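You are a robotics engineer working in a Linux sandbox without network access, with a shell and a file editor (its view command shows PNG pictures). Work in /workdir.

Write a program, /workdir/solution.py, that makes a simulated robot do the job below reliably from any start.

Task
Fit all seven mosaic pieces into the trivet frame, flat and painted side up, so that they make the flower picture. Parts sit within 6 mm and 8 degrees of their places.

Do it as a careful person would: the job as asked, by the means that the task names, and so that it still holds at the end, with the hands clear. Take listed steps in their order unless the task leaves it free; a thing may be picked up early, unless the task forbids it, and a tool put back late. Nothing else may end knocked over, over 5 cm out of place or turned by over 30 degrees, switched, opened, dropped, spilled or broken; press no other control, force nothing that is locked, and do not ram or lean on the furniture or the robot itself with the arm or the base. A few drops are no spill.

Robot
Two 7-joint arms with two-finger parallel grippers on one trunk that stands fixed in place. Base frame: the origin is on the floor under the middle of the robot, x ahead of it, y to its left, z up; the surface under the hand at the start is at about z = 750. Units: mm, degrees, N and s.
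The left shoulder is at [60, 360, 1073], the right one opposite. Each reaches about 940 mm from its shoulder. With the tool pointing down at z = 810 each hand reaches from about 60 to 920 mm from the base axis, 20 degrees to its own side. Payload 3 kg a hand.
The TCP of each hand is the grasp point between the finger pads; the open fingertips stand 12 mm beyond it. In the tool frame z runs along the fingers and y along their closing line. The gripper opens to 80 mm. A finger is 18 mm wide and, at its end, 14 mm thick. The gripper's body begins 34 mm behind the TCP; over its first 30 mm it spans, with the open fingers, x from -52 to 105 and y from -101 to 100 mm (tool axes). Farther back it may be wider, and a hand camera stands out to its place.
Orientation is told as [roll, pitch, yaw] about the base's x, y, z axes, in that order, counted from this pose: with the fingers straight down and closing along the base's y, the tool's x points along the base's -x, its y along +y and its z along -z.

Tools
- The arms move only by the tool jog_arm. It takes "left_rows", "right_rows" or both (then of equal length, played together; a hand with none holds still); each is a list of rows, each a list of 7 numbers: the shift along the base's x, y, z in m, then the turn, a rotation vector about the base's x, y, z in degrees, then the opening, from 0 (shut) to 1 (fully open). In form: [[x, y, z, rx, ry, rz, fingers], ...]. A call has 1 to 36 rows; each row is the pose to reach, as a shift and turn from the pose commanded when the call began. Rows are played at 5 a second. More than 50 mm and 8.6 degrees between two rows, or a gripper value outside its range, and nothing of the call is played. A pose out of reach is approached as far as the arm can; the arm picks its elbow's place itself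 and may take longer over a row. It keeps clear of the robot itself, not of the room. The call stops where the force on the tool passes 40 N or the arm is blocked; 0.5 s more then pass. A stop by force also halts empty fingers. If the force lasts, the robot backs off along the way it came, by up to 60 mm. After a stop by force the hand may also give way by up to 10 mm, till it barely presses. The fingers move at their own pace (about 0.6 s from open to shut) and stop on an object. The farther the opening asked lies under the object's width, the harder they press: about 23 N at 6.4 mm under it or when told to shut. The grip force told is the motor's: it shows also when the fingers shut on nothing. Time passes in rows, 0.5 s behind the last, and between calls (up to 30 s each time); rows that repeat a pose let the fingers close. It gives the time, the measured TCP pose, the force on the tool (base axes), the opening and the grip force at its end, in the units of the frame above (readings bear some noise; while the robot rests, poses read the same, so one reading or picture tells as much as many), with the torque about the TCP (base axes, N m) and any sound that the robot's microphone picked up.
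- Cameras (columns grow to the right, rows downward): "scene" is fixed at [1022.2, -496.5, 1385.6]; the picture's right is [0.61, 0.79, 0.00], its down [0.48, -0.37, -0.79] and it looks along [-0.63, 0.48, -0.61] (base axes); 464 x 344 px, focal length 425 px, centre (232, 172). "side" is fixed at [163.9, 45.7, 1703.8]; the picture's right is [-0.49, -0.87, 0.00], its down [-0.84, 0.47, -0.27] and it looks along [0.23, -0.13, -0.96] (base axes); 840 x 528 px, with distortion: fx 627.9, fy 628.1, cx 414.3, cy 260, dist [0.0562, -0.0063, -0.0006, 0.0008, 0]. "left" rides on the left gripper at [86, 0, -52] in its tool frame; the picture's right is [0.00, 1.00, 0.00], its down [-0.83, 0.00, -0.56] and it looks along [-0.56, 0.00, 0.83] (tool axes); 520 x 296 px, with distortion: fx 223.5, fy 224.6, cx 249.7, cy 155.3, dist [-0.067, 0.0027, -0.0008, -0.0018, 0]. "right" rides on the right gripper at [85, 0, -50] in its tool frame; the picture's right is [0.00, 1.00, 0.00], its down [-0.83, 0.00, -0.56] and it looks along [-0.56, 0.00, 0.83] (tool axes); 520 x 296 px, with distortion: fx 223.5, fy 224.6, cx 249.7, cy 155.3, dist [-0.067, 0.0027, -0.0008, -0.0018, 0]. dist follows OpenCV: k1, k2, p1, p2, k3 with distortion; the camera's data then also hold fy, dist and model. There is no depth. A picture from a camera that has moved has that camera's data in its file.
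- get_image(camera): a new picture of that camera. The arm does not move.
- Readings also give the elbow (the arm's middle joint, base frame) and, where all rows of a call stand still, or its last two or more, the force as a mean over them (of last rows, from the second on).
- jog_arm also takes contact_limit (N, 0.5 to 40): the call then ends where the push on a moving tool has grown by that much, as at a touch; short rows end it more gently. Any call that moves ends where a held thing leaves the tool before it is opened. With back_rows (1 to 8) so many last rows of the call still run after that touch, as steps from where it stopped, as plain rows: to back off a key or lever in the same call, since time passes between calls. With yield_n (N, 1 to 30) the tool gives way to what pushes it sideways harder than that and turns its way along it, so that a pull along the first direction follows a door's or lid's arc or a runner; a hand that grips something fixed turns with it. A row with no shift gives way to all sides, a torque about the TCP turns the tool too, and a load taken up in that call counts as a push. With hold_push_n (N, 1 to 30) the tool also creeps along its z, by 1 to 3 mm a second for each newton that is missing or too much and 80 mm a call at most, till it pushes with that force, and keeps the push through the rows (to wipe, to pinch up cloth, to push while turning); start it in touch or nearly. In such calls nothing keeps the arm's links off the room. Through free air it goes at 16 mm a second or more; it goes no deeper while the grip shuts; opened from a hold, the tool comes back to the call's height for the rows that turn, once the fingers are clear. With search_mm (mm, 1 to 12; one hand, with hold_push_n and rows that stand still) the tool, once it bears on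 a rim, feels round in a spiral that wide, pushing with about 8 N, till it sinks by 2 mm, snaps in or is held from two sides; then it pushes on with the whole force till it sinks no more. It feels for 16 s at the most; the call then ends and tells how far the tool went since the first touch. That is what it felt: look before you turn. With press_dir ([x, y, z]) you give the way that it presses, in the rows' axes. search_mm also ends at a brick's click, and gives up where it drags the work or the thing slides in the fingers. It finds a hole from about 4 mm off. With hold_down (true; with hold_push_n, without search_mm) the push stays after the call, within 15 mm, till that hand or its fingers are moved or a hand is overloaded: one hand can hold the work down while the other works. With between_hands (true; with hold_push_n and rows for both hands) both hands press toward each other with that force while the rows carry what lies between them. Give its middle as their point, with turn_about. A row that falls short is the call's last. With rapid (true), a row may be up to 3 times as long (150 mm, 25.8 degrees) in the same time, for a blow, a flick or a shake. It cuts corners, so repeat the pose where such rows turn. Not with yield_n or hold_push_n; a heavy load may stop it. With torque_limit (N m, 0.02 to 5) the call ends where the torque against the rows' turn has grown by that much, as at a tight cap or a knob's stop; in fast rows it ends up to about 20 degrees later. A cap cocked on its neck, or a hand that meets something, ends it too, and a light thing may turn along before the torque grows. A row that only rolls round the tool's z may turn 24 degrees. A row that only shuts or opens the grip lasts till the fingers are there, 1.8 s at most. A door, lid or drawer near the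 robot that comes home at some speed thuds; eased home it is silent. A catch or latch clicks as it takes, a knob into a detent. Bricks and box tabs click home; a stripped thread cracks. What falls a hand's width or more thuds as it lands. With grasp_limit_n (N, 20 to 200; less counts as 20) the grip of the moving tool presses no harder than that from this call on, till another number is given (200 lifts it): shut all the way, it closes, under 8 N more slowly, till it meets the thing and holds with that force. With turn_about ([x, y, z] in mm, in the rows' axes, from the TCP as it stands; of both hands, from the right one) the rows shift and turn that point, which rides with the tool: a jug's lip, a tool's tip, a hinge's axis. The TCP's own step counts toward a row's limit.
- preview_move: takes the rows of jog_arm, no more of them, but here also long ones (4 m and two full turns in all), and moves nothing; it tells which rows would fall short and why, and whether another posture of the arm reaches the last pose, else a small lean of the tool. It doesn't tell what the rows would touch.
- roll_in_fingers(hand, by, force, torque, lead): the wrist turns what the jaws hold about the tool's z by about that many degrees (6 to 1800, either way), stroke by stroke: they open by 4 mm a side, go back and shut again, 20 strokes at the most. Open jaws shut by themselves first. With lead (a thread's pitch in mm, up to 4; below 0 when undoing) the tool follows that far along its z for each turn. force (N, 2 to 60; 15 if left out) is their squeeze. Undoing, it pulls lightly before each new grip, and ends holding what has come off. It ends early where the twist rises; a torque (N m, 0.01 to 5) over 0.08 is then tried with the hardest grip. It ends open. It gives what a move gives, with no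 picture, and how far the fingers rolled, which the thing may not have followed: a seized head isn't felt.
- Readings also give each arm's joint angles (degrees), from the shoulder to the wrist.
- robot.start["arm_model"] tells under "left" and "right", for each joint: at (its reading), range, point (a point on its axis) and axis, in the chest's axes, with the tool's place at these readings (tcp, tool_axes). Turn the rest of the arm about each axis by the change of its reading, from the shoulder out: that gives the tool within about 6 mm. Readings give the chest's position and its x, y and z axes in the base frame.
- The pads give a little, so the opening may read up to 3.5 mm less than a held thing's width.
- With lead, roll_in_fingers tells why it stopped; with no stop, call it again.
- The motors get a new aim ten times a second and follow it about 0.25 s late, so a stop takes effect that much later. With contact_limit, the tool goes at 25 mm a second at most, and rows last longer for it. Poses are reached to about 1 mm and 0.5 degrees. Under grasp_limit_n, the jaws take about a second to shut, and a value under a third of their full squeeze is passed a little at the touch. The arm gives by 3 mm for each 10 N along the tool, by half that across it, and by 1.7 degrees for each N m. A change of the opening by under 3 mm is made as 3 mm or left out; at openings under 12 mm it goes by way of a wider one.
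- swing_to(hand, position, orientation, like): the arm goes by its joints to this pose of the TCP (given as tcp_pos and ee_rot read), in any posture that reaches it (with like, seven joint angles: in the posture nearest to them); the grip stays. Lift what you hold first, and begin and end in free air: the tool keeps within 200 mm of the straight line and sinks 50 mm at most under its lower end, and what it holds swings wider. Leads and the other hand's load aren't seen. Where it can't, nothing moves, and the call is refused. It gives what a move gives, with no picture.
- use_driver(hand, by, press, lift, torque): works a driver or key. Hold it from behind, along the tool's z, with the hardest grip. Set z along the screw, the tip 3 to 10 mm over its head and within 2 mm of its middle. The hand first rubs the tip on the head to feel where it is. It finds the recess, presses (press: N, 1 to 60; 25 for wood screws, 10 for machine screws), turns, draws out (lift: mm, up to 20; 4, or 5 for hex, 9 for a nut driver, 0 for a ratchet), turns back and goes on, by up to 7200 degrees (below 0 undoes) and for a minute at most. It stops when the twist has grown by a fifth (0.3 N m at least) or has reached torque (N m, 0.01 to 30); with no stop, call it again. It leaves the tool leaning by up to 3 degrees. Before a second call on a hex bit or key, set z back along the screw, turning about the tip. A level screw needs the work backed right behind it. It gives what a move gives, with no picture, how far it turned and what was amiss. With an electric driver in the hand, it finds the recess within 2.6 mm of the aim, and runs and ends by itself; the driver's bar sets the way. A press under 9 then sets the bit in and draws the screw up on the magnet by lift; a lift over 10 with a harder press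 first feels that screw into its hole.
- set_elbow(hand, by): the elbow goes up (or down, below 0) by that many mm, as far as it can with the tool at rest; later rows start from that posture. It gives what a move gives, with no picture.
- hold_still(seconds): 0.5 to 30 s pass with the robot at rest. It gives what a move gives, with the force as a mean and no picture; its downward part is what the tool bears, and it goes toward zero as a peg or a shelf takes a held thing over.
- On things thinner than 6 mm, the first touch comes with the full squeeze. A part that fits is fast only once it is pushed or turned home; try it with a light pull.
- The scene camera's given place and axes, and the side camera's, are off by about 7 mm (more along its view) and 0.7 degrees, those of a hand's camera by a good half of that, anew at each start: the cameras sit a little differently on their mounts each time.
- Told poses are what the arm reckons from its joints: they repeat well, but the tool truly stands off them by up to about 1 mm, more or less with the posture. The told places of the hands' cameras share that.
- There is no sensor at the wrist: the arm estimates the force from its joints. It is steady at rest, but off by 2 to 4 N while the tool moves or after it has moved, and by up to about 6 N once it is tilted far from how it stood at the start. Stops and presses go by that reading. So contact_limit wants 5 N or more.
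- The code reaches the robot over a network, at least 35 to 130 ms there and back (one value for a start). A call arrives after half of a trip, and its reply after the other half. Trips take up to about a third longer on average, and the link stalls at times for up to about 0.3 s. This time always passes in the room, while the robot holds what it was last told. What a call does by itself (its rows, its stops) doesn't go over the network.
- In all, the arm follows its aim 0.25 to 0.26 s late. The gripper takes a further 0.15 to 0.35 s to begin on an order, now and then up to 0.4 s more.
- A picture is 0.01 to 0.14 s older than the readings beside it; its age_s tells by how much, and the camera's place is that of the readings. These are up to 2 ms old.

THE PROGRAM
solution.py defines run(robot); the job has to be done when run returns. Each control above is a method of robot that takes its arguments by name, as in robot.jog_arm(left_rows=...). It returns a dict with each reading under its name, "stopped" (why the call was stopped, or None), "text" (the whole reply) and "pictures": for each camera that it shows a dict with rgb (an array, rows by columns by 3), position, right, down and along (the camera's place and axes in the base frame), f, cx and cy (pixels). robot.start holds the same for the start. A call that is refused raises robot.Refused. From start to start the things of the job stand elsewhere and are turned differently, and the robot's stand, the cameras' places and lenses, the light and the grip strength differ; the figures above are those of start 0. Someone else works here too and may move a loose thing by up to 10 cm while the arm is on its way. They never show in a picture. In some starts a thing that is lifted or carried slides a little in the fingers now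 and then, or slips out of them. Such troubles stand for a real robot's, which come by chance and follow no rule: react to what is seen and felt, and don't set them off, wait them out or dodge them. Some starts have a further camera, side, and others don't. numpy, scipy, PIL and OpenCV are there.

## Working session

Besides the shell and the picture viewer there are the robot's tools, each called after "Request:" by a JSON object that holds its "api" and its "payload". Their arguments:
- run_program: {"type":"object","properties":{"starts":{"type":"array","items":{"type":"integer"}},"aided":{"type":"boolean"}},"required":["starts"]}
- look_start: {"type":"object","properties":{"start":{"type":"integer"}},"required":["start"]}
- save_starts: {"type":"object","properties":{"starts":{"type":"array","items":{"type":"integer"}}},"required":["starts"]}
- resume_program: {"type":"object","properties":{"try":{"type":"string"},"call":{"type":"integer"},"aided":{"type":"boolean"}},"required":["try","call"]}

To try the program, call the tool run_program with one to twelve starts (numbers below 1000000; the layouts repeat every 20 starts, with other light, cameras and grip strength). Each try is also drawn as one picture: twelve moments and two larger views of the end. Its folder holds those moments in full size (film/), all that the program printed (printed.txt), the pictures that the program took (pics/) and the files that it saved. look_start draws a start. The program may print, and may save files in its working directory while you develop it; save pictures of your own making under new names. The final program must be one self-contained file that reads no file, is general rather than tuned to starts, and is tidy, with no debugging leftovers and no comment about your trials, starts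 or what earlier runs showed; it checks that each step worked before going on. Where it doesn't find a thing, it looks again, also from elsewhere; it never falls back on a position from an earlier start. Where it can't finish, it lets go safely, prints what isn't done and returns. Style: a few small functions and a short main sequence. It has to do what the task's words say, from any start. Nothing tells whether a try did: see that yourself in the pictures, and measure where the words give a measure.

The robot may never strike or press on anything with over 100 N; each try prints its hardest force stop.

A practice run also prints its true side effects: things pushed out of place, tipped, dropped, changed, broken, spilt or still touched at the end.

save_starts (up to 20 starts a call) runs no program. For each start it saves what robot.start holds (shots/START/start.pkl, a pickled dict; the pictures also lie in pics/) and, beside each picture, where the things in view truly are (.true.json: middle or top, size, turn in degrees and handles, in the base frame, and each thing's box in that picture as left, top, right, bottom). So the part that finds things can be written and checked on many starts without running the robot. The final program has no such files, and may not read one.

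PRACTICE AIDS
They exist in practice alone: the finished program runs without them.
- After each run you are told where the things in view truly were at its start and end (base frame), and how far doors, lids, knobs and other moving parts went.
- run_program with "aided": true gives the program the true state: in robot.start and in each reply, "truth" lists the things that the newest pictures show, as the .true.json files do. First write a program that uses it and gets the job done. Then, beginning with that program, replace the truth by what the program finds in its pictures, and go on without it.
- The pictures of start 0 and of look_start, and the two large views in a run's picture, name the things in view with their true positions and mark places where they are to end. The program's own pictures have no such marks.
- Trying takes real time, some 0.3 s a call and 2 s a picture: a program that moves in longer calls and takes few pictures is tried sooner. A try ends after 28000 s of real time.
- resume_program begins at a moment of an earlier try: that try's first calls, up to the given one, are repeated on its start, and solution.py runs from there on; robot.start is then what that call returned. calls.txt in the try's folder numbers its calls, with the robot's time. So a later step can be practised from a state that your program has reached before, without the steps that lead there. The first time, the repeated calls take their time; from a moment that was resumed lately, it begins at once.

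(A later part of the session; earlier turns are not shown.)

View /workdir/v/a.png

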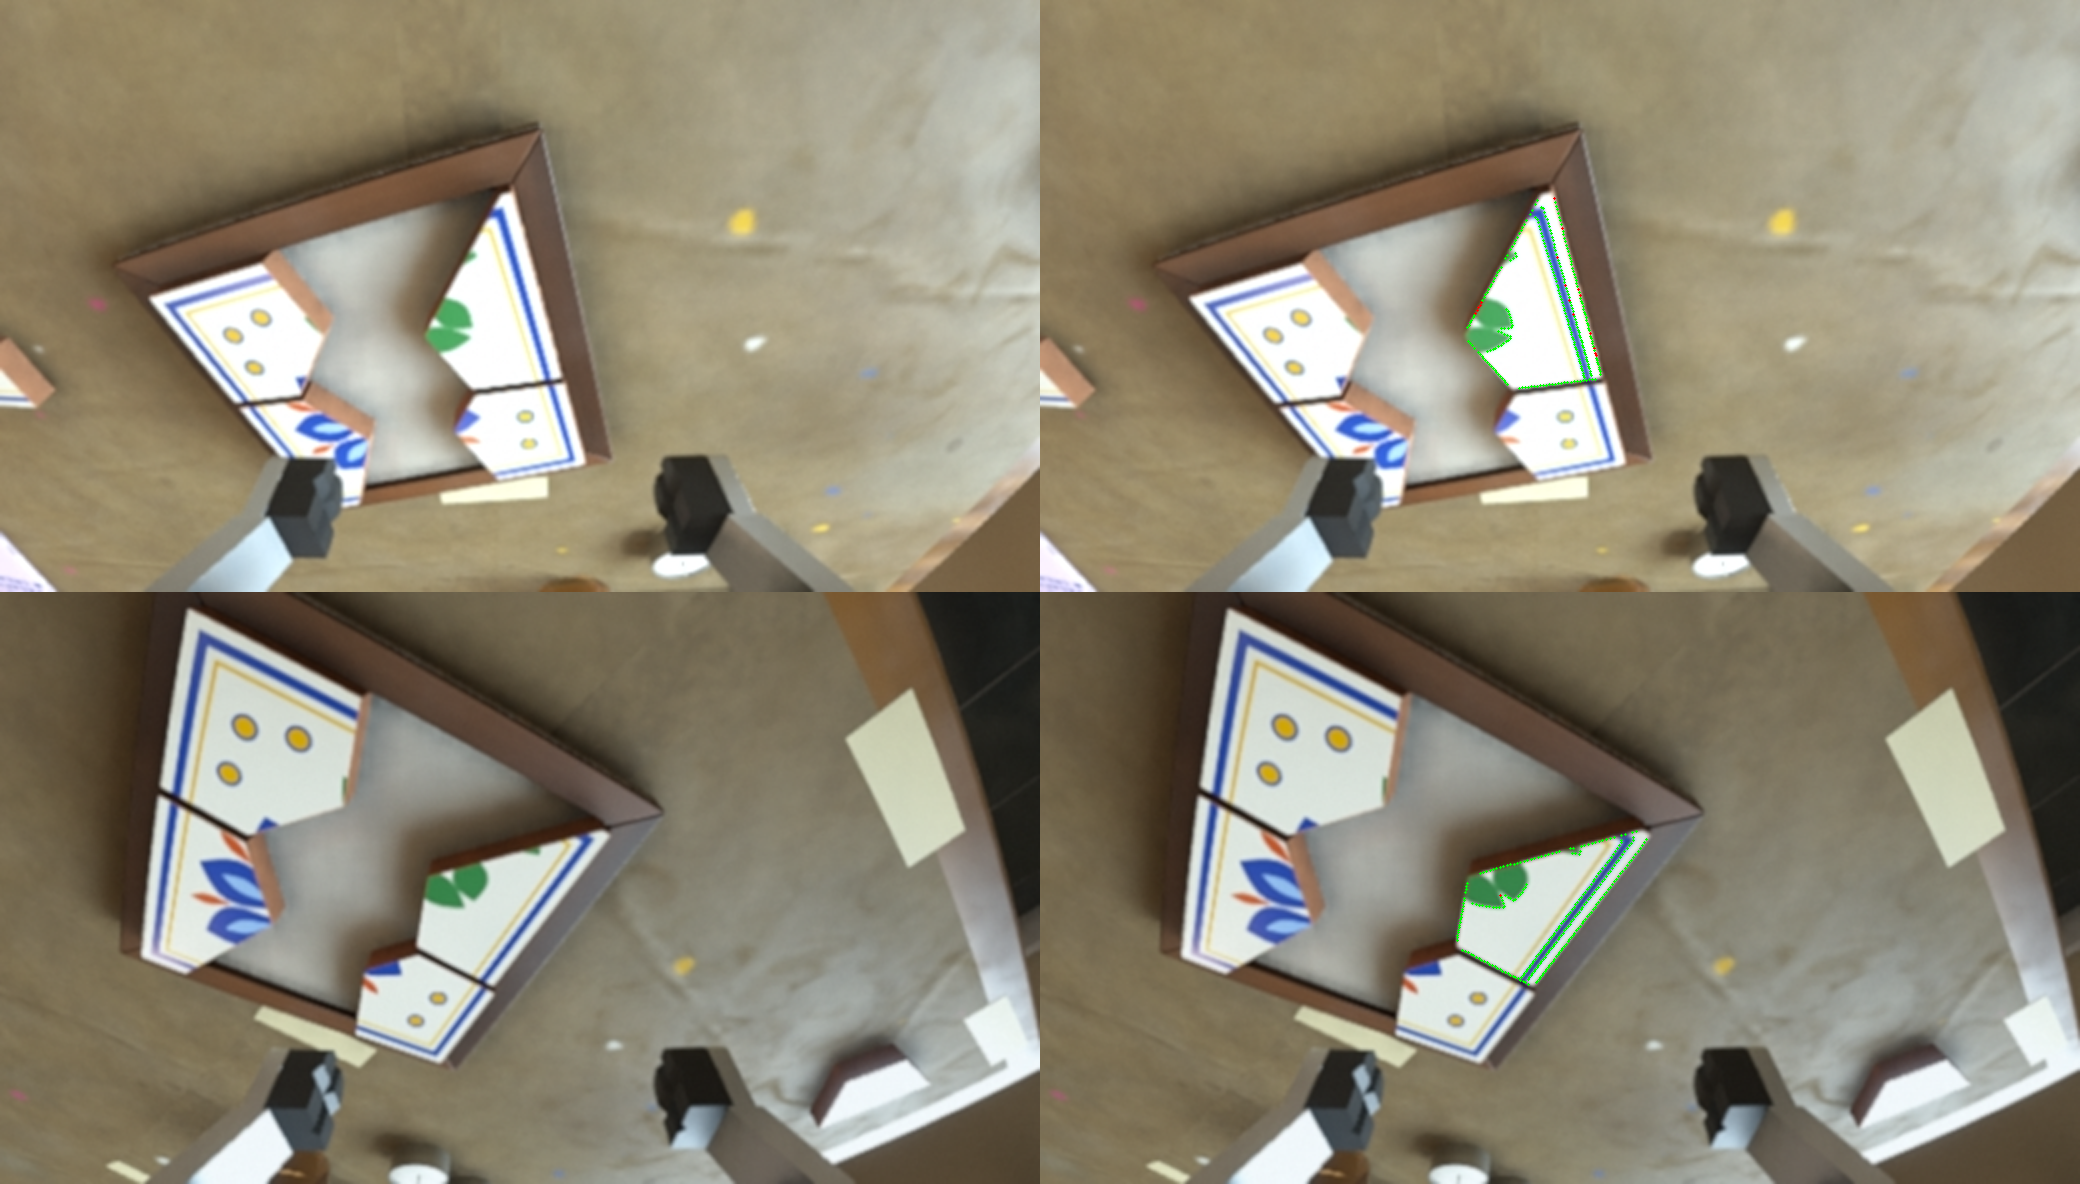

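```bash
cd /workdir && wc -l main.py && sed -n 1,420p main.py
```

```text
1103 main.py
"""Fits the seven mosaic pieces into the trivet frame.

Lengths are in mm and angles in degrees. A pose is a 4x4 matrix. That of a piece lies in the
middle of its painted face, that of the frame in the middle of its rim, and that of a hand at
its TCP, with z pointing back along the fingers and y along their closing line.
"""
from collections import namedtuple
from itertools import islice, product

import cv2
import numpy as np
from numpy.linalg import inv, norm
from scipy import fft
from scipy.optimize import least_squares
from scipy.spatial import ConvexHull
from scipy.spatial.transform import Rotation

TABLE = 750.0                   # height of the table; each hand checks it by touch
THICK = 12.0                    # of the pieces and of the frame
RECESS = 4.0                    # the frame's floor below its rim
INNER, OUTER = 66.5, 79.0       # half widths of the frame
TOP = TABLE + THICK             # of the frame, and of a piece on the table
SEATED = TOP + THICK - RECESS   # the top of a piece in the frame
TIP = 12.5                      # fingertips beyond the TCP
PLAY = 4.0                      # between an opened finger and what it is to hold
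DEEP, SHALLOW = 6.0, 4.5        # how far the fingertips reach down the sides of a piece
REACH = 712.0                   # from a shoulder to its wrist, with a little in hand
LEEWAY = 43.0                   # how far the frame may be slid from where it stood
FRAME = "trivet frame"

# Outlines in the finished picture, in the order of laying: each piece leaves room for the
# fingers that bring the next, and only the centre has to be let go above its place.
OUTLINES = {
    "two dots": [(-65.5, 13.0), (-30.1, 9.2), (-15.1, 27.1), (-24.0, 65.5), (-65.5, 65.5)],
    "three dots": [(12.5, -33.2), (18.4, -65.5), (65.5, -65.5), (65.5, -12.4), (36.9, -8.9)],
    "side petals": [(21.3, 22.2), (37.3, -7.0), (65.5, -10.4), (65.5, 65.5), (47.8, 65.5)],
    "leaves": [(-65.5, -65.5), (-62.1, -65.5), (-21.6, -22.6), (-30.3, 7.4), (-65.5, 11.0)],
    "top petals": [(-13.2, 27.5), (19.5, 23.4), (45.5, 65.5), (-21.9, 65.5)],
    "stem": [(16.5, -65.5), (10.7, -33.9), (-19.8, -23.6), (-59.4, -65.5)],
    "flower centre": [(-28.8, 8.0), (-19.4, -21.4), (11.5, -31.4), (35.1, -7.5), (19.5, 21.5), (-13.5, 25.2)],
}
WHITE, BLUE, PALE, GREEN = (220, 222, 215), (35, 68, 165), (135, 178, 228), (52, 122, 68)
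YELLOW, ORANGE, OCHRE, BROWN = (208, 162, 15), (190, 82, 35), (120, 115, 90), (105, 80, 60)
SQUARE = np.array([(-1.0, -1), (1, -1), (1, 1), (-1, 1)])

# How far a fit may take a pose from where it was expected: x, y, z, then turns about them.
FLAT = (20, 20, 0.3, 0.15, 0.15, 20)
LEVEL = (20, 20, 10, 0.3, 0.3, 20)
FREE = (20, 20, 10, 8, 8, 20)
# Rounds of looks over the left half of the table, as x, y and yaw; the right half mirrors them.
OUTLOOKS = [[(520, 200, 0), (740, 200, 0)], [(620, 20, -50), (620, 360, -50)],
            [(470, 60, -20), (790, 60, -20), (620, 300, -90)]]
# The ways a fallen piece may lie, as its height over the table, its bearing and its tilt.
LEANS = [(0, 0, 0), (10, 0, 0), (20, 0, 0), *product([10], range(0, 360, 60), (17, 32))]
CELLS = 256                     # along each side of a plan view

Edges = namedtuple("Edges", "points normals colours faces probes outline")
Grips = namedtuple("Grips", "poses widths costs")
Part = namedtuple("Part", "outline home edges grips")
Sighting = namedtuple("Sighting", "pose score outline picture points pixels normals")
Plan = namedtuple("Plan", "cost arm grip target")


    """A step didn't work out and is to be planned anew."""


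class Stuck(Exception):
    """The job can't be finished."""


# ---------------------------------------------------------------------------- geometry

def pose_at(x=0.0, y=0.0, z=0.0, yaw=0.0, pitch=0.0, roll=0.0):
    pose = np.eye(4)
    pose[:3, :3] = Rotation.from_euler("xyz", [roll, pitch, yaw], degrees=True).as_matrix()
    pose[:3, 3] = x, y, z
    return pose


def nudged(pose, step):
    """The pose shifted by step[:3] and turned about its origin by the vector step[3:]."""
    new = pose.copy()
    new[:3, 3] += step[:3]
    new[:3, :3] = Rotation.from_rotvec(step[3:], degrees=True).as_matrix() @ pose[:3, :3]
    return new


def step_between(old, new):
    turn = Rotation.from_matrix(new[:3, :3] @ old[:3, :3].T).as_rotvec(degrees=True)
    return np.r_[new[:3, 3] - old[:3, 3], turn]


def shifted(pose, x=0.0, y=0.0, z=0.0):
    new = pose.copy()
    new[:3, 3] += x, y, z
    return new


def yaw_of(pose):
    return np.degrees(np.arctan2(pose[..., 1, 0] - pose[..., 0, 1], pose[..., 0, 0] + pose[..., 1, 1]))


def tilt_of(pose):
    return np.degrees(np.arccos(np.clip(pose[2, 2], -1, 1)))


def levelled(pose, z):
    return pose_at(pose[0, 3], pose[1, 3], z, yaw_of(pose))


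def in_space(points, z=0.0):
    return np.column_stack([points, np.full(len(points), z)])


def apply(pose, points):
    return points @ pose[:3, :3].T + pose[:3, 3]


def sides(polygon):
    """Outward normals of a counter-clockwise polygon's sides, and their offsets."""
    run = np.roll(polygon, -1, axis=0) - polygon
    normals = run[:, ::-1] * (1, -1) / norm(run, axis=1, keepdims=True)
    return normals, (normals * polygon).sum(1)


def outside(polygon, points):
    """How far points lie outside a convex polygon; negative inside."""
    normals, offsets = sides(polygon)
    return (points[..., :2] @ normals.T - offsets).max(-1)


def gap(one, other):
    """The room between two convex polygons; negative where they overlap."""
    (normals, offsets), (other_normals, other_offsets) = sides(one), sides(other)
    return max((other @ normals.T - offsets).min(0).max(),
               (one @ other_normals.T - other_offsets).min(0).max())


def walk(polygon, spacing):
    """Evenly spaced points round a polygon, with the outward normal at each."""
    ring = np.vstack([polygon, polygon[:1]])
    ends = np.r_[0, np.cumsum(norm(np.diff(ring, axis=0), axis=1))]
    way = np.arange(spacing / 2, ends[-1], spacing)
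    points = np.column_stack([np.interp(way, ends, column) for column in ring.T])
    return points, sides(polygon)[0][np.searchsorted(ends, way) - 1]


def prism(pose, polygon, low, high):
    """The bounding planes of a solid, as rows that are negative inside it."""
    normals, offsets = sides(polygon)
    walls = np.column_stack([in_space(normals), -offsets])
    return np.vstack([walls, (0, 0, 1, -high), (0, 0, -1, low)]) @ inv(pose)


# ---------------------------------------------------------------------------- the mosaic

def stroke(base, tip, widths):
    """A brush stroke from base to tip, with these half widths along it."""
    run = np.subtract(tip, base)
    spine = base + np.linspace(0, 1, len(widths))[:, None] * run
    across = np.outer(widths, (run[1], -run[0])) / norm(run)
    return np.vstack([spine + across, (spine - across)[::-1]])


def leaf(base, tip, width):
    return stroke(base, tip, 0.01 + width * np.sin(np.pi * np.linspace(0, 1, 21) ** 1.29))


def polar(radius, angle):
    return radius * np.array([np.cos(np.radians(angle)), np.sin(np.radians(angle))]).T


def disc(middle, radius):
    return middle + polar(radius, np.arange(0, 360, 10))


def painting():
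    """The flower picture as polygons with their colours, from the lowest coat up."""
    heart = np.array([10.63, 14.64])
    stem = [(5.6, 4.4), (-2.7, -14.6), (-13.2, -29.1), (-30.5, -42.4), (-49.2, -49.2)]
    leaves = [((-7.7, -22.7), (-38.1, -17.3)), ((-7.7, -22.7), (15.6, -42.2)),
              ((-26.5, -39.9), (-39.6, -21.5)), ((-26.5, -39.9), (-4.6, -44.5))]
    petals = [(80, 6.8, 39.8, 9.25, BLUE), (80, 11.7, 32.1, 3.0, PALE), (102.5, 26.5, 41.2, 2.1, ORANGE)]
    dots = [(-43.9, 44.1), (-46.5, 26.7), (46.5, -26.6), (45.1, -42.6), (30.5, -46.6)]
    coats = [(SQUARE * 61.8, BLUE), (SQUARE * 59.1, WHITE)]
    coats += [(stroke(a, b, (1.1, 1.1)), GREEN) for a, b in zip(stem, stem[1:])]
    coats += [(leaf(a, b, 5.9), GREEN) for a, b in leaves]
    coats += [(leaf(heart + polar(base, angle + turn), heart + polar(tip, angle + turn), width), colour)
              for angle, base, tip, width, colour in petals for turn in range(0, 360, 45)]
    coats += [(disc(heart, 11.4), YELLOW), (disc(heart, 4.7), ORANGE)]
    return coats + [(disc(dot, 3.7), OCHRE) for dot in dots]


def colour_at(coats, points):
    colours = np.tile(np.float32(WHITE), (len(points), 1))
    for polygon, colour in coats:
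        colours[outside(polygon, points) < 0] = colour
    return colours


def piece_edges(outline, middle, coats):
    """Points on the outline and on the paint's borders, with the step in colour at each."""
    walks = [walk(polygon, 1.2) for polygon in [outline] + [coat[0] for coat in coats]]
    points, normals = (np.vstack(part) for part in zip(*walks))
    rim = np.arange(len(points)) < len(walks[0][0])
    inner, deeper, outer, farther = (colour_at(coats, points + k * normals) for k in (-0.3, -1.4, 0.3, 1.4))
    outer[rim] = farther[rim] = BROWN
    keep = (inner == deeper).all(1) & (outer == farther).all(1) & (norm(outer - inner, axis=1) > 60)
    keep &= np.where(rim, norm(points[:, None] - outline, axis=2).min(1) > 2, outside(outline, points) < -1.5)
    points, step = in_space(points[keep] - middle), (outer - inner)[keep]
    return Edges(points, in_space(normals[keep]), step / norm(step, axis=1, keepdims=True),
                 np.tile((0.0, 0, 1), (len(points), 1)), points + (0, 0, 0.5), rim[keep])


def frame_edges():
    """Where the light floor ends: at the foot of the far walls, at the lip of the near ones."""
    points, normals = walk(SQUARE * INNER, 1.5)
    keep = np.abs(points).min(1) < INNER - 6
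    points, normals = points[keep], in_space(normals[keep])
    probes = in_space(points, 0.5 - RECESS) - 6 * normals
    colours = np.full((2 * len(points), 3), -3 ** -0.5)
    return Edges(np.vstack([in_space(points, -RECESS), in_space(points)]), np.vstack([normals] * 2), colours,
                 np.vstack([-normals, normals]), np.vstack([probes] * 2), np.ones(len(colours), bool))


def grips_on(outline):
    """Ways to hold a piece: one pad flat on a side, the other on a corner or a near-parallel side."""
    points, normals = walk(outline, 0.25)
    for (normal, offset), centre in product(zip(*sides(outline)), range(-20, 21, 2)):
        along = np.array([normal[1], -normal[0]])
        slide, depth = points @ along - centre, offset - points @ normal
        flat = slide[(np.abs(slide) < 8.5) & (depth < 0.01)]
        if len(flat) * 0.25 < 12:
            continue
        far = np.argmax(np.where(np.abs(slide) < 8.5, depth, 0))
        slant = np.degrees(np.arccos(np.clip(-normals[far] @ normal, -1, 1))) * (abs(slide[far]) > 6.5)
        if depth[far] < 80 - 2 * PLAY and slant < 20 and flat.min() - 0.5 < slide[far] < flat.max() + 0.5:
            pose = pose_at(*(centre * along + (offset - depth[far] / 2) * normal),
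                           yaw=np.degrees(np.arctan2(along[1], along[0])))
            cost = slant / 3 + abs(centre) / 2 + abs(centre + slide[far]) / 4 + (68 - len(flat)) / 10
            for turn, pitch, down in product((0, 180), (0, 15, -15, 30), (DEEP, SHALLOW)):
                rise = TIP * np.cos(np.radians(pitch)) + 9 * np.sin(np.radians(abs(pitch))) - down
                yield (pose @ pose_at(z=rise, yaw=turn, pitch=pitch), depth[far],
                       cost + 1.5 * abs(pitch) + 3 * (DEEP - down))


def rail_grips():
    """Ways to hold the frame, with one finger on each side of a rail."""
    for rail, slide, turn in product(range(0, 360, 90), (0, -25, 25), (0, 180)):
        pose = pose_at(yaw=rail) @ pose_at(slide, (INNER + OUTER) / 2, TIP - RECESS + 0.8, turn)
        yield pose, OUTER - INNER, abs(slide) / 10


def stacked(grips):
    return Grips(*map(np.array, zip(*grips)))


def make_piece(corners):
    outline = np.array(corners)
    moments = cv2.moments(outline.astype(np.float32))
    middle = np.array([moments["m10"], moments["m01"]]) / moments["m00"]
    return Part(outline - middle, pose_at(*middle, THICK - RECESS), piece_edges(outline, middle, painting()),
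                stacked(grips_on(outline - middle)))


PIECES = {name: make_piece(corners) for name, corners in OUTLINES.items()}
PARTS = {FRAME: Part(SQUARE * OUTER, None, frame_edges(), stacked(rail_grips())), **PIECES}


def seated(pose):
    """Whether a piece lies flat on the frame's floor."""
    return abs(pose[2, 3] - SEATED) < 1.6 and tilt_of(pose) < 2.5


def footprint(name, pose):
    return apply(pose, in_space(PARTS[name].outline))[:, :2]


def joined(parts):
    """The edges of several things, given with their poses, as those of one."""
    moved = [Edges(apply(pose, e.points), e.normals @ pose[:3, :3].T, e.colours,
                   e.faces @ pose[:3, :3].T, apply(pose, e.probes), e.outline) for e, pose in parts]
    return Edges(*map(np.concatenate, zip(*moved)))


# ---------------------------------------------------------------------------- seeing

class Picture:
    def __init__(self, data, pose, fingers):
        self.lens, self.pose, self.fingers = data, pose, fingers
        self.rgb = cv2.GaussianBlur(data["rgb"].astype(np.float32), (0, 0), 0.6)

    def project(self, points):
        local = (points - self.pose[:3, 3]) @ self.pose[:3, :3]
        x, y = np.clip(local[:, :2] / np.maximum(local[:, 2:], 1), -3, 3).T
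        k1, k2, p1, p2, k3 = self.lens.get("dist", np.zeros(5))
        r = x * x + y * y
        radial = 1 + r * (k1 + r * (k2 + r * k3))
        u = x * radial + 2 * p1 * x * y + p2 * (r + 2 * x * x)
        v = y * radial + 2 * p2 * x * y + p1 * (r + 2 * y * y)
        focal = self.lens["f"], self.lens.get("fy", self.lens["f"])
        return np.column_stack([u, v]) * focal + (self.lens["cx"], self.lens["cy"])

    def colours(self, pixels):
        return cv2.remap(self.rgb, pixels.astype(np.float32), None, cv2.INTER_LINEAR, None, cv2.BORDER_REPLICATE)

    def shows(self, points, solids=()):
        """Which points lie in the picture, with neither a finger nor a solid in front."""
        pixels = self.project(points)
        shown = ((pixels > 3) & (pixels < np.subtract(self.rgb.shape[1::-1], 4))).all(1)
        for planes in [*solids, *self.fingers]:
            here, there = points @ planes[:, :3].T + planes[:, 3], planes @ self.pose[:, 3]
            crossing = here / (here - there + 1e-9)
            enters = np.where(here >= there, crossing, 0).max(1).clip(0)
            shown &= enters >= np.where(here < there, crossing, 1).min(1).clip(None, 1)
        return shown

    def visible(self, edges, pose, solids):
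        placed = joined([(edges, pose)])
        facing = ((self.pose[:3, 3] - placed.points) * placed.faces).sum(1) > 0
        shown = facing & self.shows(placed.points, solids) & self.shows(placed.probes, solids)
        return Edges(*(column[shown] for column in edges))

    def match(self, edges, pose, reach):
        """For each edge point the pixel within reach where its step in colour is strongest."""
        def pixels_of(points):
            return self.project(apply(pose, points))
        pixels = pixels_of(edges.points)
        run = pixels_of(edges.points + 0.1 * np.cross((0, 0, 1), edges.normals)) - pixels
        normals = run[:, ::-1] * (1, -1) / (norm(run, axis=1, keepdims=True) + 1e-9)
        scale = 10 * ((pixels_of(edges.points + 0.1 * edges.normals) - pixels) * normals).sum(1)
        normals *= np.sign(scale)[:, None]
        span = np.maximum(reach * np.abs(scale), 1.5)
        shifts = np.arange(-np.ceil(span.max()) - 1, np.ceil(span.max()) + 1.1, 0.5)
        profile = self.colours(pixels[:, None] + shifts[:, None] * normals[:, None])
        slope = ((profile[:, 2:] - profile[:, :-2]) * edges.colours[:, None]).sum(2)
        before, here, after, shifts = slope[:, :-2], slope[:, 1:-1], slope[:, 2:], shifts[2:-2]
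        peaks = np.where((here >= before) & (here > after) & (np.abs(shifts) <= span[:, None]), here, 0)
        best = np.arange(len(pixels)), peaks.argmax(1)
        bend = np.minimum(before + after - 2 * here, -1e-6)
        shift = (shifts + 0.25 * (before - after) / bend)[best]
        return pixels + shift[:, None] * normals, normals, peaks[best] > 9, span

    def misfit(self, pose, points, pixels, normals):
        return ((self.project(apply(pose, points)) - pixels) * normals).sum(1)

    def fit(self, edges, start, freedom, solids=(), reaches=(3, 3, 2, 1.5, 1, 0.7, 0.5)):
        """Draws a pose onto the edges in the picture; None if too little of the thing is in view."""
        step, prior = np.zeros(6), np.diag(0.3 / np.square(freedom))
        for reach in reaches:
            pose = nudged(start, step)
            shown = self.visible(edges, pose, solids)
            if len(shown.points) < 60 or shown.outline.sum() < 30:
                return None
            pixels, normals, found, span = self.match(shown, pose, reach)
            matches = shown.points[found], pixels[found], normals[found]
            errors = self.misfit(pose, *matches)
            slopes = np.column_stack([self.misfit(nudged(start, step + small), *matches) - errors
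                                      for small in 0.01 * np.eye(6)]) / 0.01
            change = np.zeros(6)
            for _ in range(3):
                weighted = slopes.T / (1 + np.square((errors + slopes @ change) / (span[found] / 3)))
                change = -np.linalg.solve(weighted @ slopes + prior, weighted @ errors + prior @ step)
            step += change
        good = found.copy()
        good[found] = np.abs(errors + slopes @ change) < 0.7
        score, outline = good.sum() / max(len(good), 180), good[shown.outline].sum() / max(shown.outline.sum(), 90)
        return Sighting(nudged(start, step), score, outline, self, shown.points[good], pixels[good], normals[good])

    def plan_view(self, plane, grain):
        """Directions of the edges on a plane, as seen from straight above it."""
        steps = grain * (np.arange(CELLS) - CELLS // 2)
        grid = np.stack(np.meshgrid(steps, steps), -1)
        points = apply(plane, in_space(grid.reshape(-1, 2)))
        light = self.colours(self.project(points).reshape(grid.shape)).min(2)
        down, across = np.gradient(cv2.GaussianBlur(light, (0, 0), 0.8))
        slopes = (across + 1j * down) / np.sqrt(across ** 2 + down ** 2 + 60)
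        return slopes * self.shows(points).reshape(CELLS, CELLS), grid

    def search(self, edges, plane, radius):
        """The few poses on a plane, and near its origin, that suit the picture best."""
        grain = np.clip(norm((self.pose - plane)[:3, 3]) / 130, 1.2, 2.2)
        view, grid = self.plan_view(plane @ pose_at(z=edges.points[:, 2].mean()), grain)
        spectrum, turns = fft.fft2(view.astype(np.complex64)), range(0, 360, 6)
        scores = np.array([fft.ifft2(spectrum * fft.fft2(stencil(edges, turn, grain)).conj()).real
                           for turn in turns])
        best = scores.max(0) * (norm(grid, axis=2) < radius)
        for _ in range(4):
            cell = np.unravel_index(best.argmax(), best.shape)
            yield plane @ pose_at(*grid[cell], 0, turns[scores[:, cell[0], cell[1]].argmax()])
            best[norm(grid - grid[cell], axis=2) < 8] = 0


def stencil(edges, turn, grain):
    """A shape's edge directions, dark to light, drawn as Picture.plan_view gives them."""
    turned = joined([(edges, pose_at(yaw=turn))])
    columns, rows = np.round(turned.points[:, :2] / grain).astype(int).T
    drawn = np.zeros((CELLS, CELLS), np.complex64)
    np.add.at(drawn, (rows, columns), turned.normals @ (1, 1j, 0) * edges.colours.sum(1).clip(-1, 1))
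    return drawn


def convincing(sighting, outline=0.8):
    """Glare can wash the paint out, so the outline alone may be enough."""
    return sighting is not None and (sighting.score > 0.68 or sighting.outline > outline)


def merit(sighting):
    return sighting.score + sighting.outline if sighting else 0.0


# ---------------------------------------------------------------------------- the hands

def hand_hull():
    """Points on the underside of the fingers and the body, and the way each moves as the jaws open."""
    tip = walk(SQUARE * (9, 7) + (0, 7), 3.2)[0]
    finger = np.vstack([in_space(tip, -TIP), in_space(tip * 1.05, 0.0)])
    body = in_space(np.array(list(product(range(-105, 53, 26), range(-100, 101, 25)))), 34.0)
    points = np.vstack([finger, finger * (1, -1, 1), body])
```

```bash
cd /workdir && sed -n 420,800p main.py
```

```text
    points = np.vstack([finger, finger * (1, -1, 1), body])
    return points, np.outer(np.repeat([0.5, -0.5, 0], [len(finger), len(finger), len(body)]), (0, 1, 0))


class Hand:
    """An arm with its gripper and its camera."""

    def __init__(self, robot, name, side):
        self.robot, self.name, self.side = robot, name, side
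        self.shoulder = np.add(robot.start["chest position"], (60, 360 * side, 0))
        self.reading, self.opening = robot.start, 80.0
        self.height_error, self.mount, self.calibrated = 0.0, np.eye(4), False
        self.held = None            # the name of what the fingers hold
        self.load = None            # its pose, counted from the TCP
        self.source = None          # the hand's pose when it took that up
        self.aim = self.pose()

    def pose(self):
        x, y, z = self.reading[self.name + "_tcp_pos"]
        return pose_at(x, y, z - self.height_error, *self.reading[self.name + "_ee_rot"][::-1])

    def width(self):
        return self.reading[self.name + "_width"]

    def holds_piece(self):
        return self.held in PIECES and self.width() > 25

    def stretch(self, poses):
        """How far the arm has to reach from shoulder to wrist."""
        axis = poses[..., :3, 2]
        wrist = poses[..., :3, 3] + 207 * axis - self.shoulder
        along = (wrist * axis).sum(-1)
        return np.hypot(along, np.sqrt(np.square(wrist).sum(-1) - along ** 2) - 88)

    def twist(self, poses):
        """How far the last joint stands from the middle of its range."""
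        bearing = np.arctan2(poses[..., 1, 3] - self.shoulder[1], poses[..., 0, 3] - self.shoulder[0])
        return (yaw_of(poses) - np.degrees(bearing) + 42 * self.side + 180) % 360 - 180

    def effort(self, poses):
        """Grows as the arm nears the end of its range, and is infinite beyond."""
        stretch, twist = self.stretch(poses), np.abs(self.twist(poses))
        within = (stretch < REACH) & (twist < 150) & (poses[..., 1, 3] * self.side > -200)
        return np.where(within, np.maximum(stretch - REACH + 40, 0) / 10 + np.maximum(twist - 110, 0) / 10, np.inf)

    def path(self, target, stride):
        """Poses on the straight way to the target, turning the way round that the wrist allows."""
        turn = yaw_of(target) - yaw_of(self.aim)
        turn += 360 * np.round((self.twist(target) - self.twist(self.aim) - turn) / 360)
        first, last = (step_between(pose_at(yaw=yaw_of(pose)), pose) for pose in (self.aim, target))
        count = int(max(norm((last - first)[:3]) / stride, (abs(turn) + norm((last - first)[3:])) / 8)) + 1
        shares = [*np.linspace(0, 1, count + 1)[1:], 1]
        return [nudged(pose_at(yaw=yaw_of(self.aim) + share * turn), first + share * (last - first))
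                for share in shares]

    def play(self, poses, **limits):
        """Runs through the poses and tells whether the hand got to the last."""
        steps = [step_between(self.aim, pose) for pose in poses]
        rows = [[*map(float, step[:3] / 1000), *map(float, step[3:]), float(self.opening / 80)] for step in steps]
        self.reading = self.robot.jog_arm(**{self.name + "_rows": rows}, **limits)
        error = step_between(poses[-1], self.pose())
        arrived = not self.reading["stopped"] and norm(error) < 3
        self.aim = nudged(poses[-1], 0.25 * error) if arrived else self.pose()
        return arrived

    def move(self, target, stride=40, **limits):
        poses = self.path(target, stride)
        return all(self.play(poses[at:at + 20], **limits) for at in range(0, len(poses), 20))

    def go(self, target, stride=40):
        if not self.move(target, stride):
            raise Again(f"The {self.name} hand didn't get there: {self.reading['stopped'] or 'it fell short'}.")

    def ease(self, target):
        """Moves slowly till the target or a touch, and tells how far above the target it ended."""
        self.move(target, 3, contact_limit=6)
        return self.pose()[2, 3] - target[2, 3]

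    def set_jaws(self, opening):
        self.opening = opening
        self.play([self.aim] * 5)

    def look(self):
        data = self.robot.get_image(camera=self.name)["pictures"][self.name]
        told = np.eye(4)
        told[:3] = np.column_stack([data[key] for key in ("right", "down", "along", "position")])
        fingers = [prism(self.pose(), SQUARE * (x, y) + (0, side * (self.width() / 2 + y - 1)), low, high)
                   for side in (-1, 1) for x, y, low, high in ((10, 9, -13, 8), (12, 15, 8, 45))]
        return Picture(data, shifted(told, z=-self.height_error) @ self.mount, fingers)

    def glances(self):
        """A picture from where the hand is, then others from either side, out of any glare."""
        start = self.aim
        yield self.look()
        for turn in (60, -60):
            pose = nudged(start, np.array([0, 0, 0, 0, 0, turn]))
            if self.effort(pose) < np.inf:
                self.go(pose)
                yield self.look()

    def look_at(self, point, distance, yaw, pitches=(20, 10, 0)):
        """A picture of the point from that distance and side; None if the arm doesn't reach there."""
        back = pose_at(86 - 0.563 * distance, 0, 0.826 * distance - 52)
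        for pitch in pitches:
            pose = pose_at(*point, yaw * self.side, pitch) @ back
            if self.effort(pose) < np.inf:
                self.opening = 80
                self.go(pose)
                return self.look()
        return None

    def touch(self, point):
        """Brings the shut fingertips down on a piece, and tells how far above the point they met it."""
        pose = shifted(pose_at(*point), z=TIP)
        self.opening = 0
        self.go(shifted(pose, z=40))
        height = self.ease(shifted(pose, z=-8)) - 8
        if not -5 < height < 15:
            raise Again(f"The {self.name} hand didn't feel a piece where it was seen.")
        return height

    def park(self):
        rest = pose_at(380, 430 * self.side, 1060)
        return norm(step_between(self.aim, rest)) < 10 or self.move(rest)


# ---------------------------------------------------------------------------- the bench

class Bench:
    """The two hands, and what is known of the things on the table."""

    def __init__(self, robot):
        self.hands = Hand(robot, "left", 1), Hand(robot, "right", -1)
        self.poses = {}             # of the frame and the loose pieces
        self.laid = {}              # of the pieces that sit in their places, counted from the frame
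        self.facing = -90.0         # the frame's yaw; to begin with, the picture faces the robot
        self.origin = None          # where the frame stood at first
        self.zone = None            # the stretch of table on which the things lay at first
        self.shunned = []           # spots in it where something unseen stands
        self.attempt = None         # the thing being moved, with its plan
        self.doubts = {name: np.zeros((2, len(part.grips.costs))) for name, part in PARTS.items()}

    def call(self, hand):
        """Clears the other hand out of the way."""
        if not self.hands[hand is self.hands[0]].park():
            raise Again(f"The {hand.name} hand has no free way.")
        return hand

    def views(self, point, distance, pitches):
        """Pictures of a point from side after side, beginning with the hand that is at work."""
        for hand in sorted(self.hands, key=lambda hand: hand.aim[2, 3]):
            now = yaw_of(hand.aim) * hand.side
            for yaw in sorted(range(45, -181, -45), key=lambda yaw: abs((yaw - now + 180) % 360 - 180)):
                if picture := self.call(hand).look_at(point, distance, yaw, pitches):
                    yield picture

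    def loose(self):
        return [name for name in PIECES if name not in self.laid]

    def strays(self):
        """The loose pieces that don't lie flat on the bare table, the highest first."""
        frame = footprint(FRAME, self.poses[FRAME])
        heights = {name: pose[2, 3] for name, pose in self.poses.items() if name != FRAME
                   and (pose[2, 3] > TOP + 3 or tilt_of(pose) > 5 or gap(frame, footprint(name, pose)) < -8)}
        return sorted(heights, key=heights.get, reverse=True)

    def things(self, but=None, **changed):
        poses = {**self.poses, **changed}
        if FRAME in poses:
            poses.update({name: poses[FRAME] @ seat for name, seat in self.laid.items()})
        return {name: pose for name, pose in poses.items() if name != but}

    def place(self, name):
        return self.poses[FRAME] @ PIECES[name].home

    def set_frame(self, pose):
        """All sides of the frame look alike, so the one that is nearest to facing as before is kept."""
        self.poses[FRAME] = levelled(pose, TOP) @ pose_at(yaw=90 * np.round((self.facing - yaw_of(pose)) / 90))
        self.facing = yaw_of(self.poses[FRAME])

    def enclose(self, footprints):
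        """Shifts the frame's pose so that none of these pokes through a wall."""
        corners = apply(inv(self.poses[FRAME]), in_space(np.vstack([self.poses[FRAME][:2, 3], *footprints])))[:, :2]
        excess = np.maximum(corners.max(0) - INNER, 0) + np.minimum(corners.min(0) + INNER, 0)
        self.set_frame(self.poses[FRAME] @ pose_at(*excess.clip(-2, 2)))

    def note(self, name, pose):
        """Counts a piece as laid if it lies flat in its place, leaving room for those to come."""
        seat = inv(self.poses[FRAME]) @ pose
        error = np.abs(step_between(PIECES[name].home, seat))
        roomy = all(gap(footprint(name, seat), footprint(other, PIECES[other].home)) > 0.3
                    for other in self.loose() if other != name)
        self.forget(name)
        if roomy and seated(pose) and norm(error[:2]) < 4 and error[5] < 5:
            self.laid[name] = levelled(seat, THICK - RECESS)
        else:
            self.poses[name] = pose

    def forget(self, name):
        self.poses.pop(name, None)
        self.laid.pop(name, None)

    def lose(self, name):
        self.forget(name)
        raise Again(f"The {name} isn't seen where it was expected.")

    def mosaic(self):
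        return joined([(PIECES[name].edges, seat) for name, seat in self.laid.items()])

    def edges(self, name):
        """A thing's edges. As the frame fills up, the pieces in it show best where it is."""
        return self.mosaic() if name == FRAME and len(self.laid) > 1 else PARTS[name].edges

    def solids(self, name, pose):
        """What may hide a thing at that pose."""
        return [prism(there, PIECES[other].outline, -THICK, -1)
                for other, there in self.things(name, **{name: pose}).items() if other != FRAME]

    def spot(self, picture, name, guess, freedom=FREE, radius=30, leans=()):
        """What looks most like a thing near the guess, or like it lying there in one of these ways."""
        def fit(start):
            return picture.fit(self.edges(name), start, freedom, self.solids(name, start))
        seen = fit(guess)
        for plane in [guess, *(pose_at(*guess[:2, 3], TOP + z, yaw, tilt) for z, yaw, tilt in leans)]:
            if merit(seen) < 1.7:
                seen = max([seen, *map(fit, picture.search(self.edges(name), plane, radius))], key=merit)
        return seen

    def seek(self, name, pictures, *latitude):
        """The best sighting of a thing in these pictures, which are taken only till one is clear."""
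        best = None
        for picture in pictures:
            best = max(best, self.spot(picture, name, self.things()[name], *latitude), key=merit)
            if merit(best) > 1.7:
                break
        if not convincing(best):
            self.lose(name)
        return best

    def gaps(self, name, pose):
        """The room between a piece at that pose and the four rails, then each other piece."""
        rail = in_space(SQUARE * ((OUTER - INNER) / 2, OUTER) + ((OUTER + INNER) / 2, 0))
        others = [apply(self.poses[FRAME] @ pose_at(yaw=turn), rail)[:, :2] for turn in range(0, 360, 90)]
        others += [footprint(other, there) for other, there in self.things(name).items() if other != FRAME]
        return np.array([gap(footprint(name, pose), other) for other in others])

    def headroom(self, name, pose, margin=1.5):
        """For each grip on a thing at that pose, how far the opened hand stays above all else."""
        grips, (points, spread) = PARTS[name].grips, hand_hull()
        points = points + spread * (grips.widths + 2 * PLAY)[:, None, None]
        tools = pose @ grips.poses
        points = points @ tools[:, :3, :3].transpose(0, 2, 1) + tools[:, None, :3, 3]
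        room = points[..., 2] - TABLE
        for other, there in self.things(name).items():
            local = apply(inv(there), points)
            beyond = outside(PARTS[other].outline, local)
            height = local[..., 2] + RECESS * (other == FRAME) * (beyond < INNER - OUTER - margin)
            room = np.where(beyond < margin, np.minimum(room, height), room)
        return room.min(1)

    def efforts(self, name, pose):
        return np.array([hand.effort(pose @ PARTS[name].grips.poses) for hand in self.hands])

    def taking(self, name):
        """The cost of taking a thing, for each arm and grip."""
        pose = self.poses[name]
        tight = self.headroom(name, pose, 4) < 0.3
        costs = self.efforts(name, pose) + PARTS[name].grips.costs + self.doubts[name] + 6 * tight
        return np.where((self.headroom(name, pose) > 0.3) & (self.doubts[name] < 20), costs, np.inf)

    def drops(self, name):
        """For each grip, how far above its place a piece has to be let go."""
        return np.maximum(0.7 - self.headroom(name, self.place(name)), 0)

    def laying(self, name):
        """The cost of laying a piece in its place, for each arm and grip."""
        drops = self.drops(name)
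        return self.efforts(name, self.place(name)) + np.where(drops < 7.5, 4 * drops, np.inf)

    def free_spots(self, name, kept_clear=()):
        """Poses on the table at which a piece has room for fingers all round."""
        grid = np.mgrid[tuple(slice(low, high, 20) for low, high in zip(self.zone.min(0), self.zone.max(0)))]
        taken = [footprint(other, pose) for other, pose in self.things(name).items()] + self.shunned
        for yaw in range(0, 360, 30):
            rims = grid.reshape(2, -1).T[:, None] + walk(footprint(name, pose_at(yaw=yaw)), 6)[0]
            free = outside(self.zone, rims).max(1) < 3
            for polygon in [*taken, *kept_clear]:
                free &= outside(polygon, rims).min(1) > 22
            yield from (pose_at(x, y, TOP, yaw) for x, y in grid.reshape(2, -1).T[free])


def cheapest(costs, target=None):
    arm, grip = np.unravel_index(costs.argmin(), costs.shape)
    return Plan(costs[arm, grip], arm, grip, target)


def plan_aside(bench, name, onward, kept_clear=()):
    """The best way to move a piece to a free spot, given the costs of each grip from there on."""
    taking, plans = bench.taking(name), [Plan(np.inf, 0, 0, None)]
    for spot in bench.free_spots(name, kept_clear):
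        efforts = bench.efforts(name, spot)
        way = norm(spot[:3, 3] - bench.poses[name][:3, 3]) + norm(spot[:3, 3] - bench.poses[FRAME][:3, 3])
        plans.append(cheapest(taking + efforts + (efforts + onward).min() + way / 100 + 12, spot))
    return min(plans, key=lambda plan: plan.cost)


def plan_piece(bench, name):
    """Straight into its place if one hand can do that well, else by way of a spot on the table."""
    laying = bench.laying(name)
    onward = laying + PARTS[name].grips.costs + bench.doubts[name]
    direct = cheapest(bench.taking(name) + laying)
    if direct.cost < onward.min() + 12:
        return direct
    return min(direct, plan_aside(bench, name, onward), key=lambda plan: plan.cost)


def plan_slide(bench, name):
    """Where to slide a piece that fingers can't get round: into its place, or out into the open."""
    pose, options = bench.poses[name], []
    if norm((pose - bench.place(name))[:2, 3]) < 10:
        return snug(bench, name)
    least, farthest = np.minimum(bench.gaps(name, pose), 1) - 0.5, max(outside(bench.zone, pose[:3, 3]), -10)
    for angle in range(0, 360, 15):
        for distance in range(3, 70, 3):
            target = shifted(pose, *polar(distance, angle))
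            gaps = bench.gaps(name, target)
            if (gaps < least).any() or outside(bench.zone, target[:3, 3]) > farthest:
                break
            inside = -outside(bench.zone, footprint(name, target)).max()
            options.append((np.exp(-np.r_[gaps, inside] / 10).sum() + distance / 300, target))
    if not options:
        raise Stuck(f"The {name} can't be taken or slid.")
    return min(options, key=lambda option: option[0])[1]


def entry(bench, name, wall_slack, piece_slack):
    """The pose near its place at which a piece keeps off walls and neighbours, but for their slack."""
    def pose(step):
        return bench.place(name) @ pose_at(*step[:2], 0, step[2])

    def risks(step):
        walls, pieces = np.split(bench.gaps(name, pose(step)), [4])
        return np.r_[np.exp(-np.r_[walls + wall_slack, pieces + piece_slack] / 2), step * (0.1, 0.1, 0.3)]
    return pose(least_squares(risks, np.zeros(3), bounds=(-2.5, 2.5)).x)


def snug(bench, name):
    """Its place, but right against the walls that a piece borders on."""
    walls = np.trunc(np.divide(OUTLINES[name], 65)).sum(0).clip(-1, 1)
    return bench.place(name) @ pose_at(*1.6 * walls)


def in_the_way(bench, region):
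    return [name for name, pose in bench.poses.items() if name != FRAME and gap(region, footprint(name, pose)) < 8]


def hull(polygons):
    points = np.vstack(polygons)
    return points[ConvexHull(points).vertices]


def plan_frame(bench):
    """A pose close by at which all places in the frame are in reach, and the table swept on the way."""
    frame, options = bench.poses[FRAME], []
    points = [bench.origin + polar(*way) for way in product(np.linspace(0, LEEWAY, 5), range(105, 256, 15))]
    for point in [frame[:2, 3], *points]:
        pose, way = pose_at(*point, TOP, yaw_of(frame)), norm(point - frame[:2, 3])
        tools = np.array([shifted(pose @ PIECES[name].home, z=TIP - DEEP) for name in bench.loose()])
        stretch = np.minimum(*(hand.stretch(tools) for hand in bench.hands)).max()
        swept = hull([footprint(FRAME, frame), footprint(FRAME, pose)])
        bother = (way > 0) * (3 + way / 10 + 8 * len(in_the_way(bench, swept)))
        options.append((max(stretch - REACH + 4, 0) + bother, pose, swept))
    return min(options, key=lambda option: option[0])[1:]


# ---------------------------------------------------------------------------- finding the things

def sightings(bench, hand, turn):
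    """All that looks like the frame or a loose piece in one round of pictures, with its name."""
    for x, y, yaw in OUTLOOKS[turn % len(OUTLOOKS)]:
        middle = pose_at(x, y * hand.side, TOP)
```

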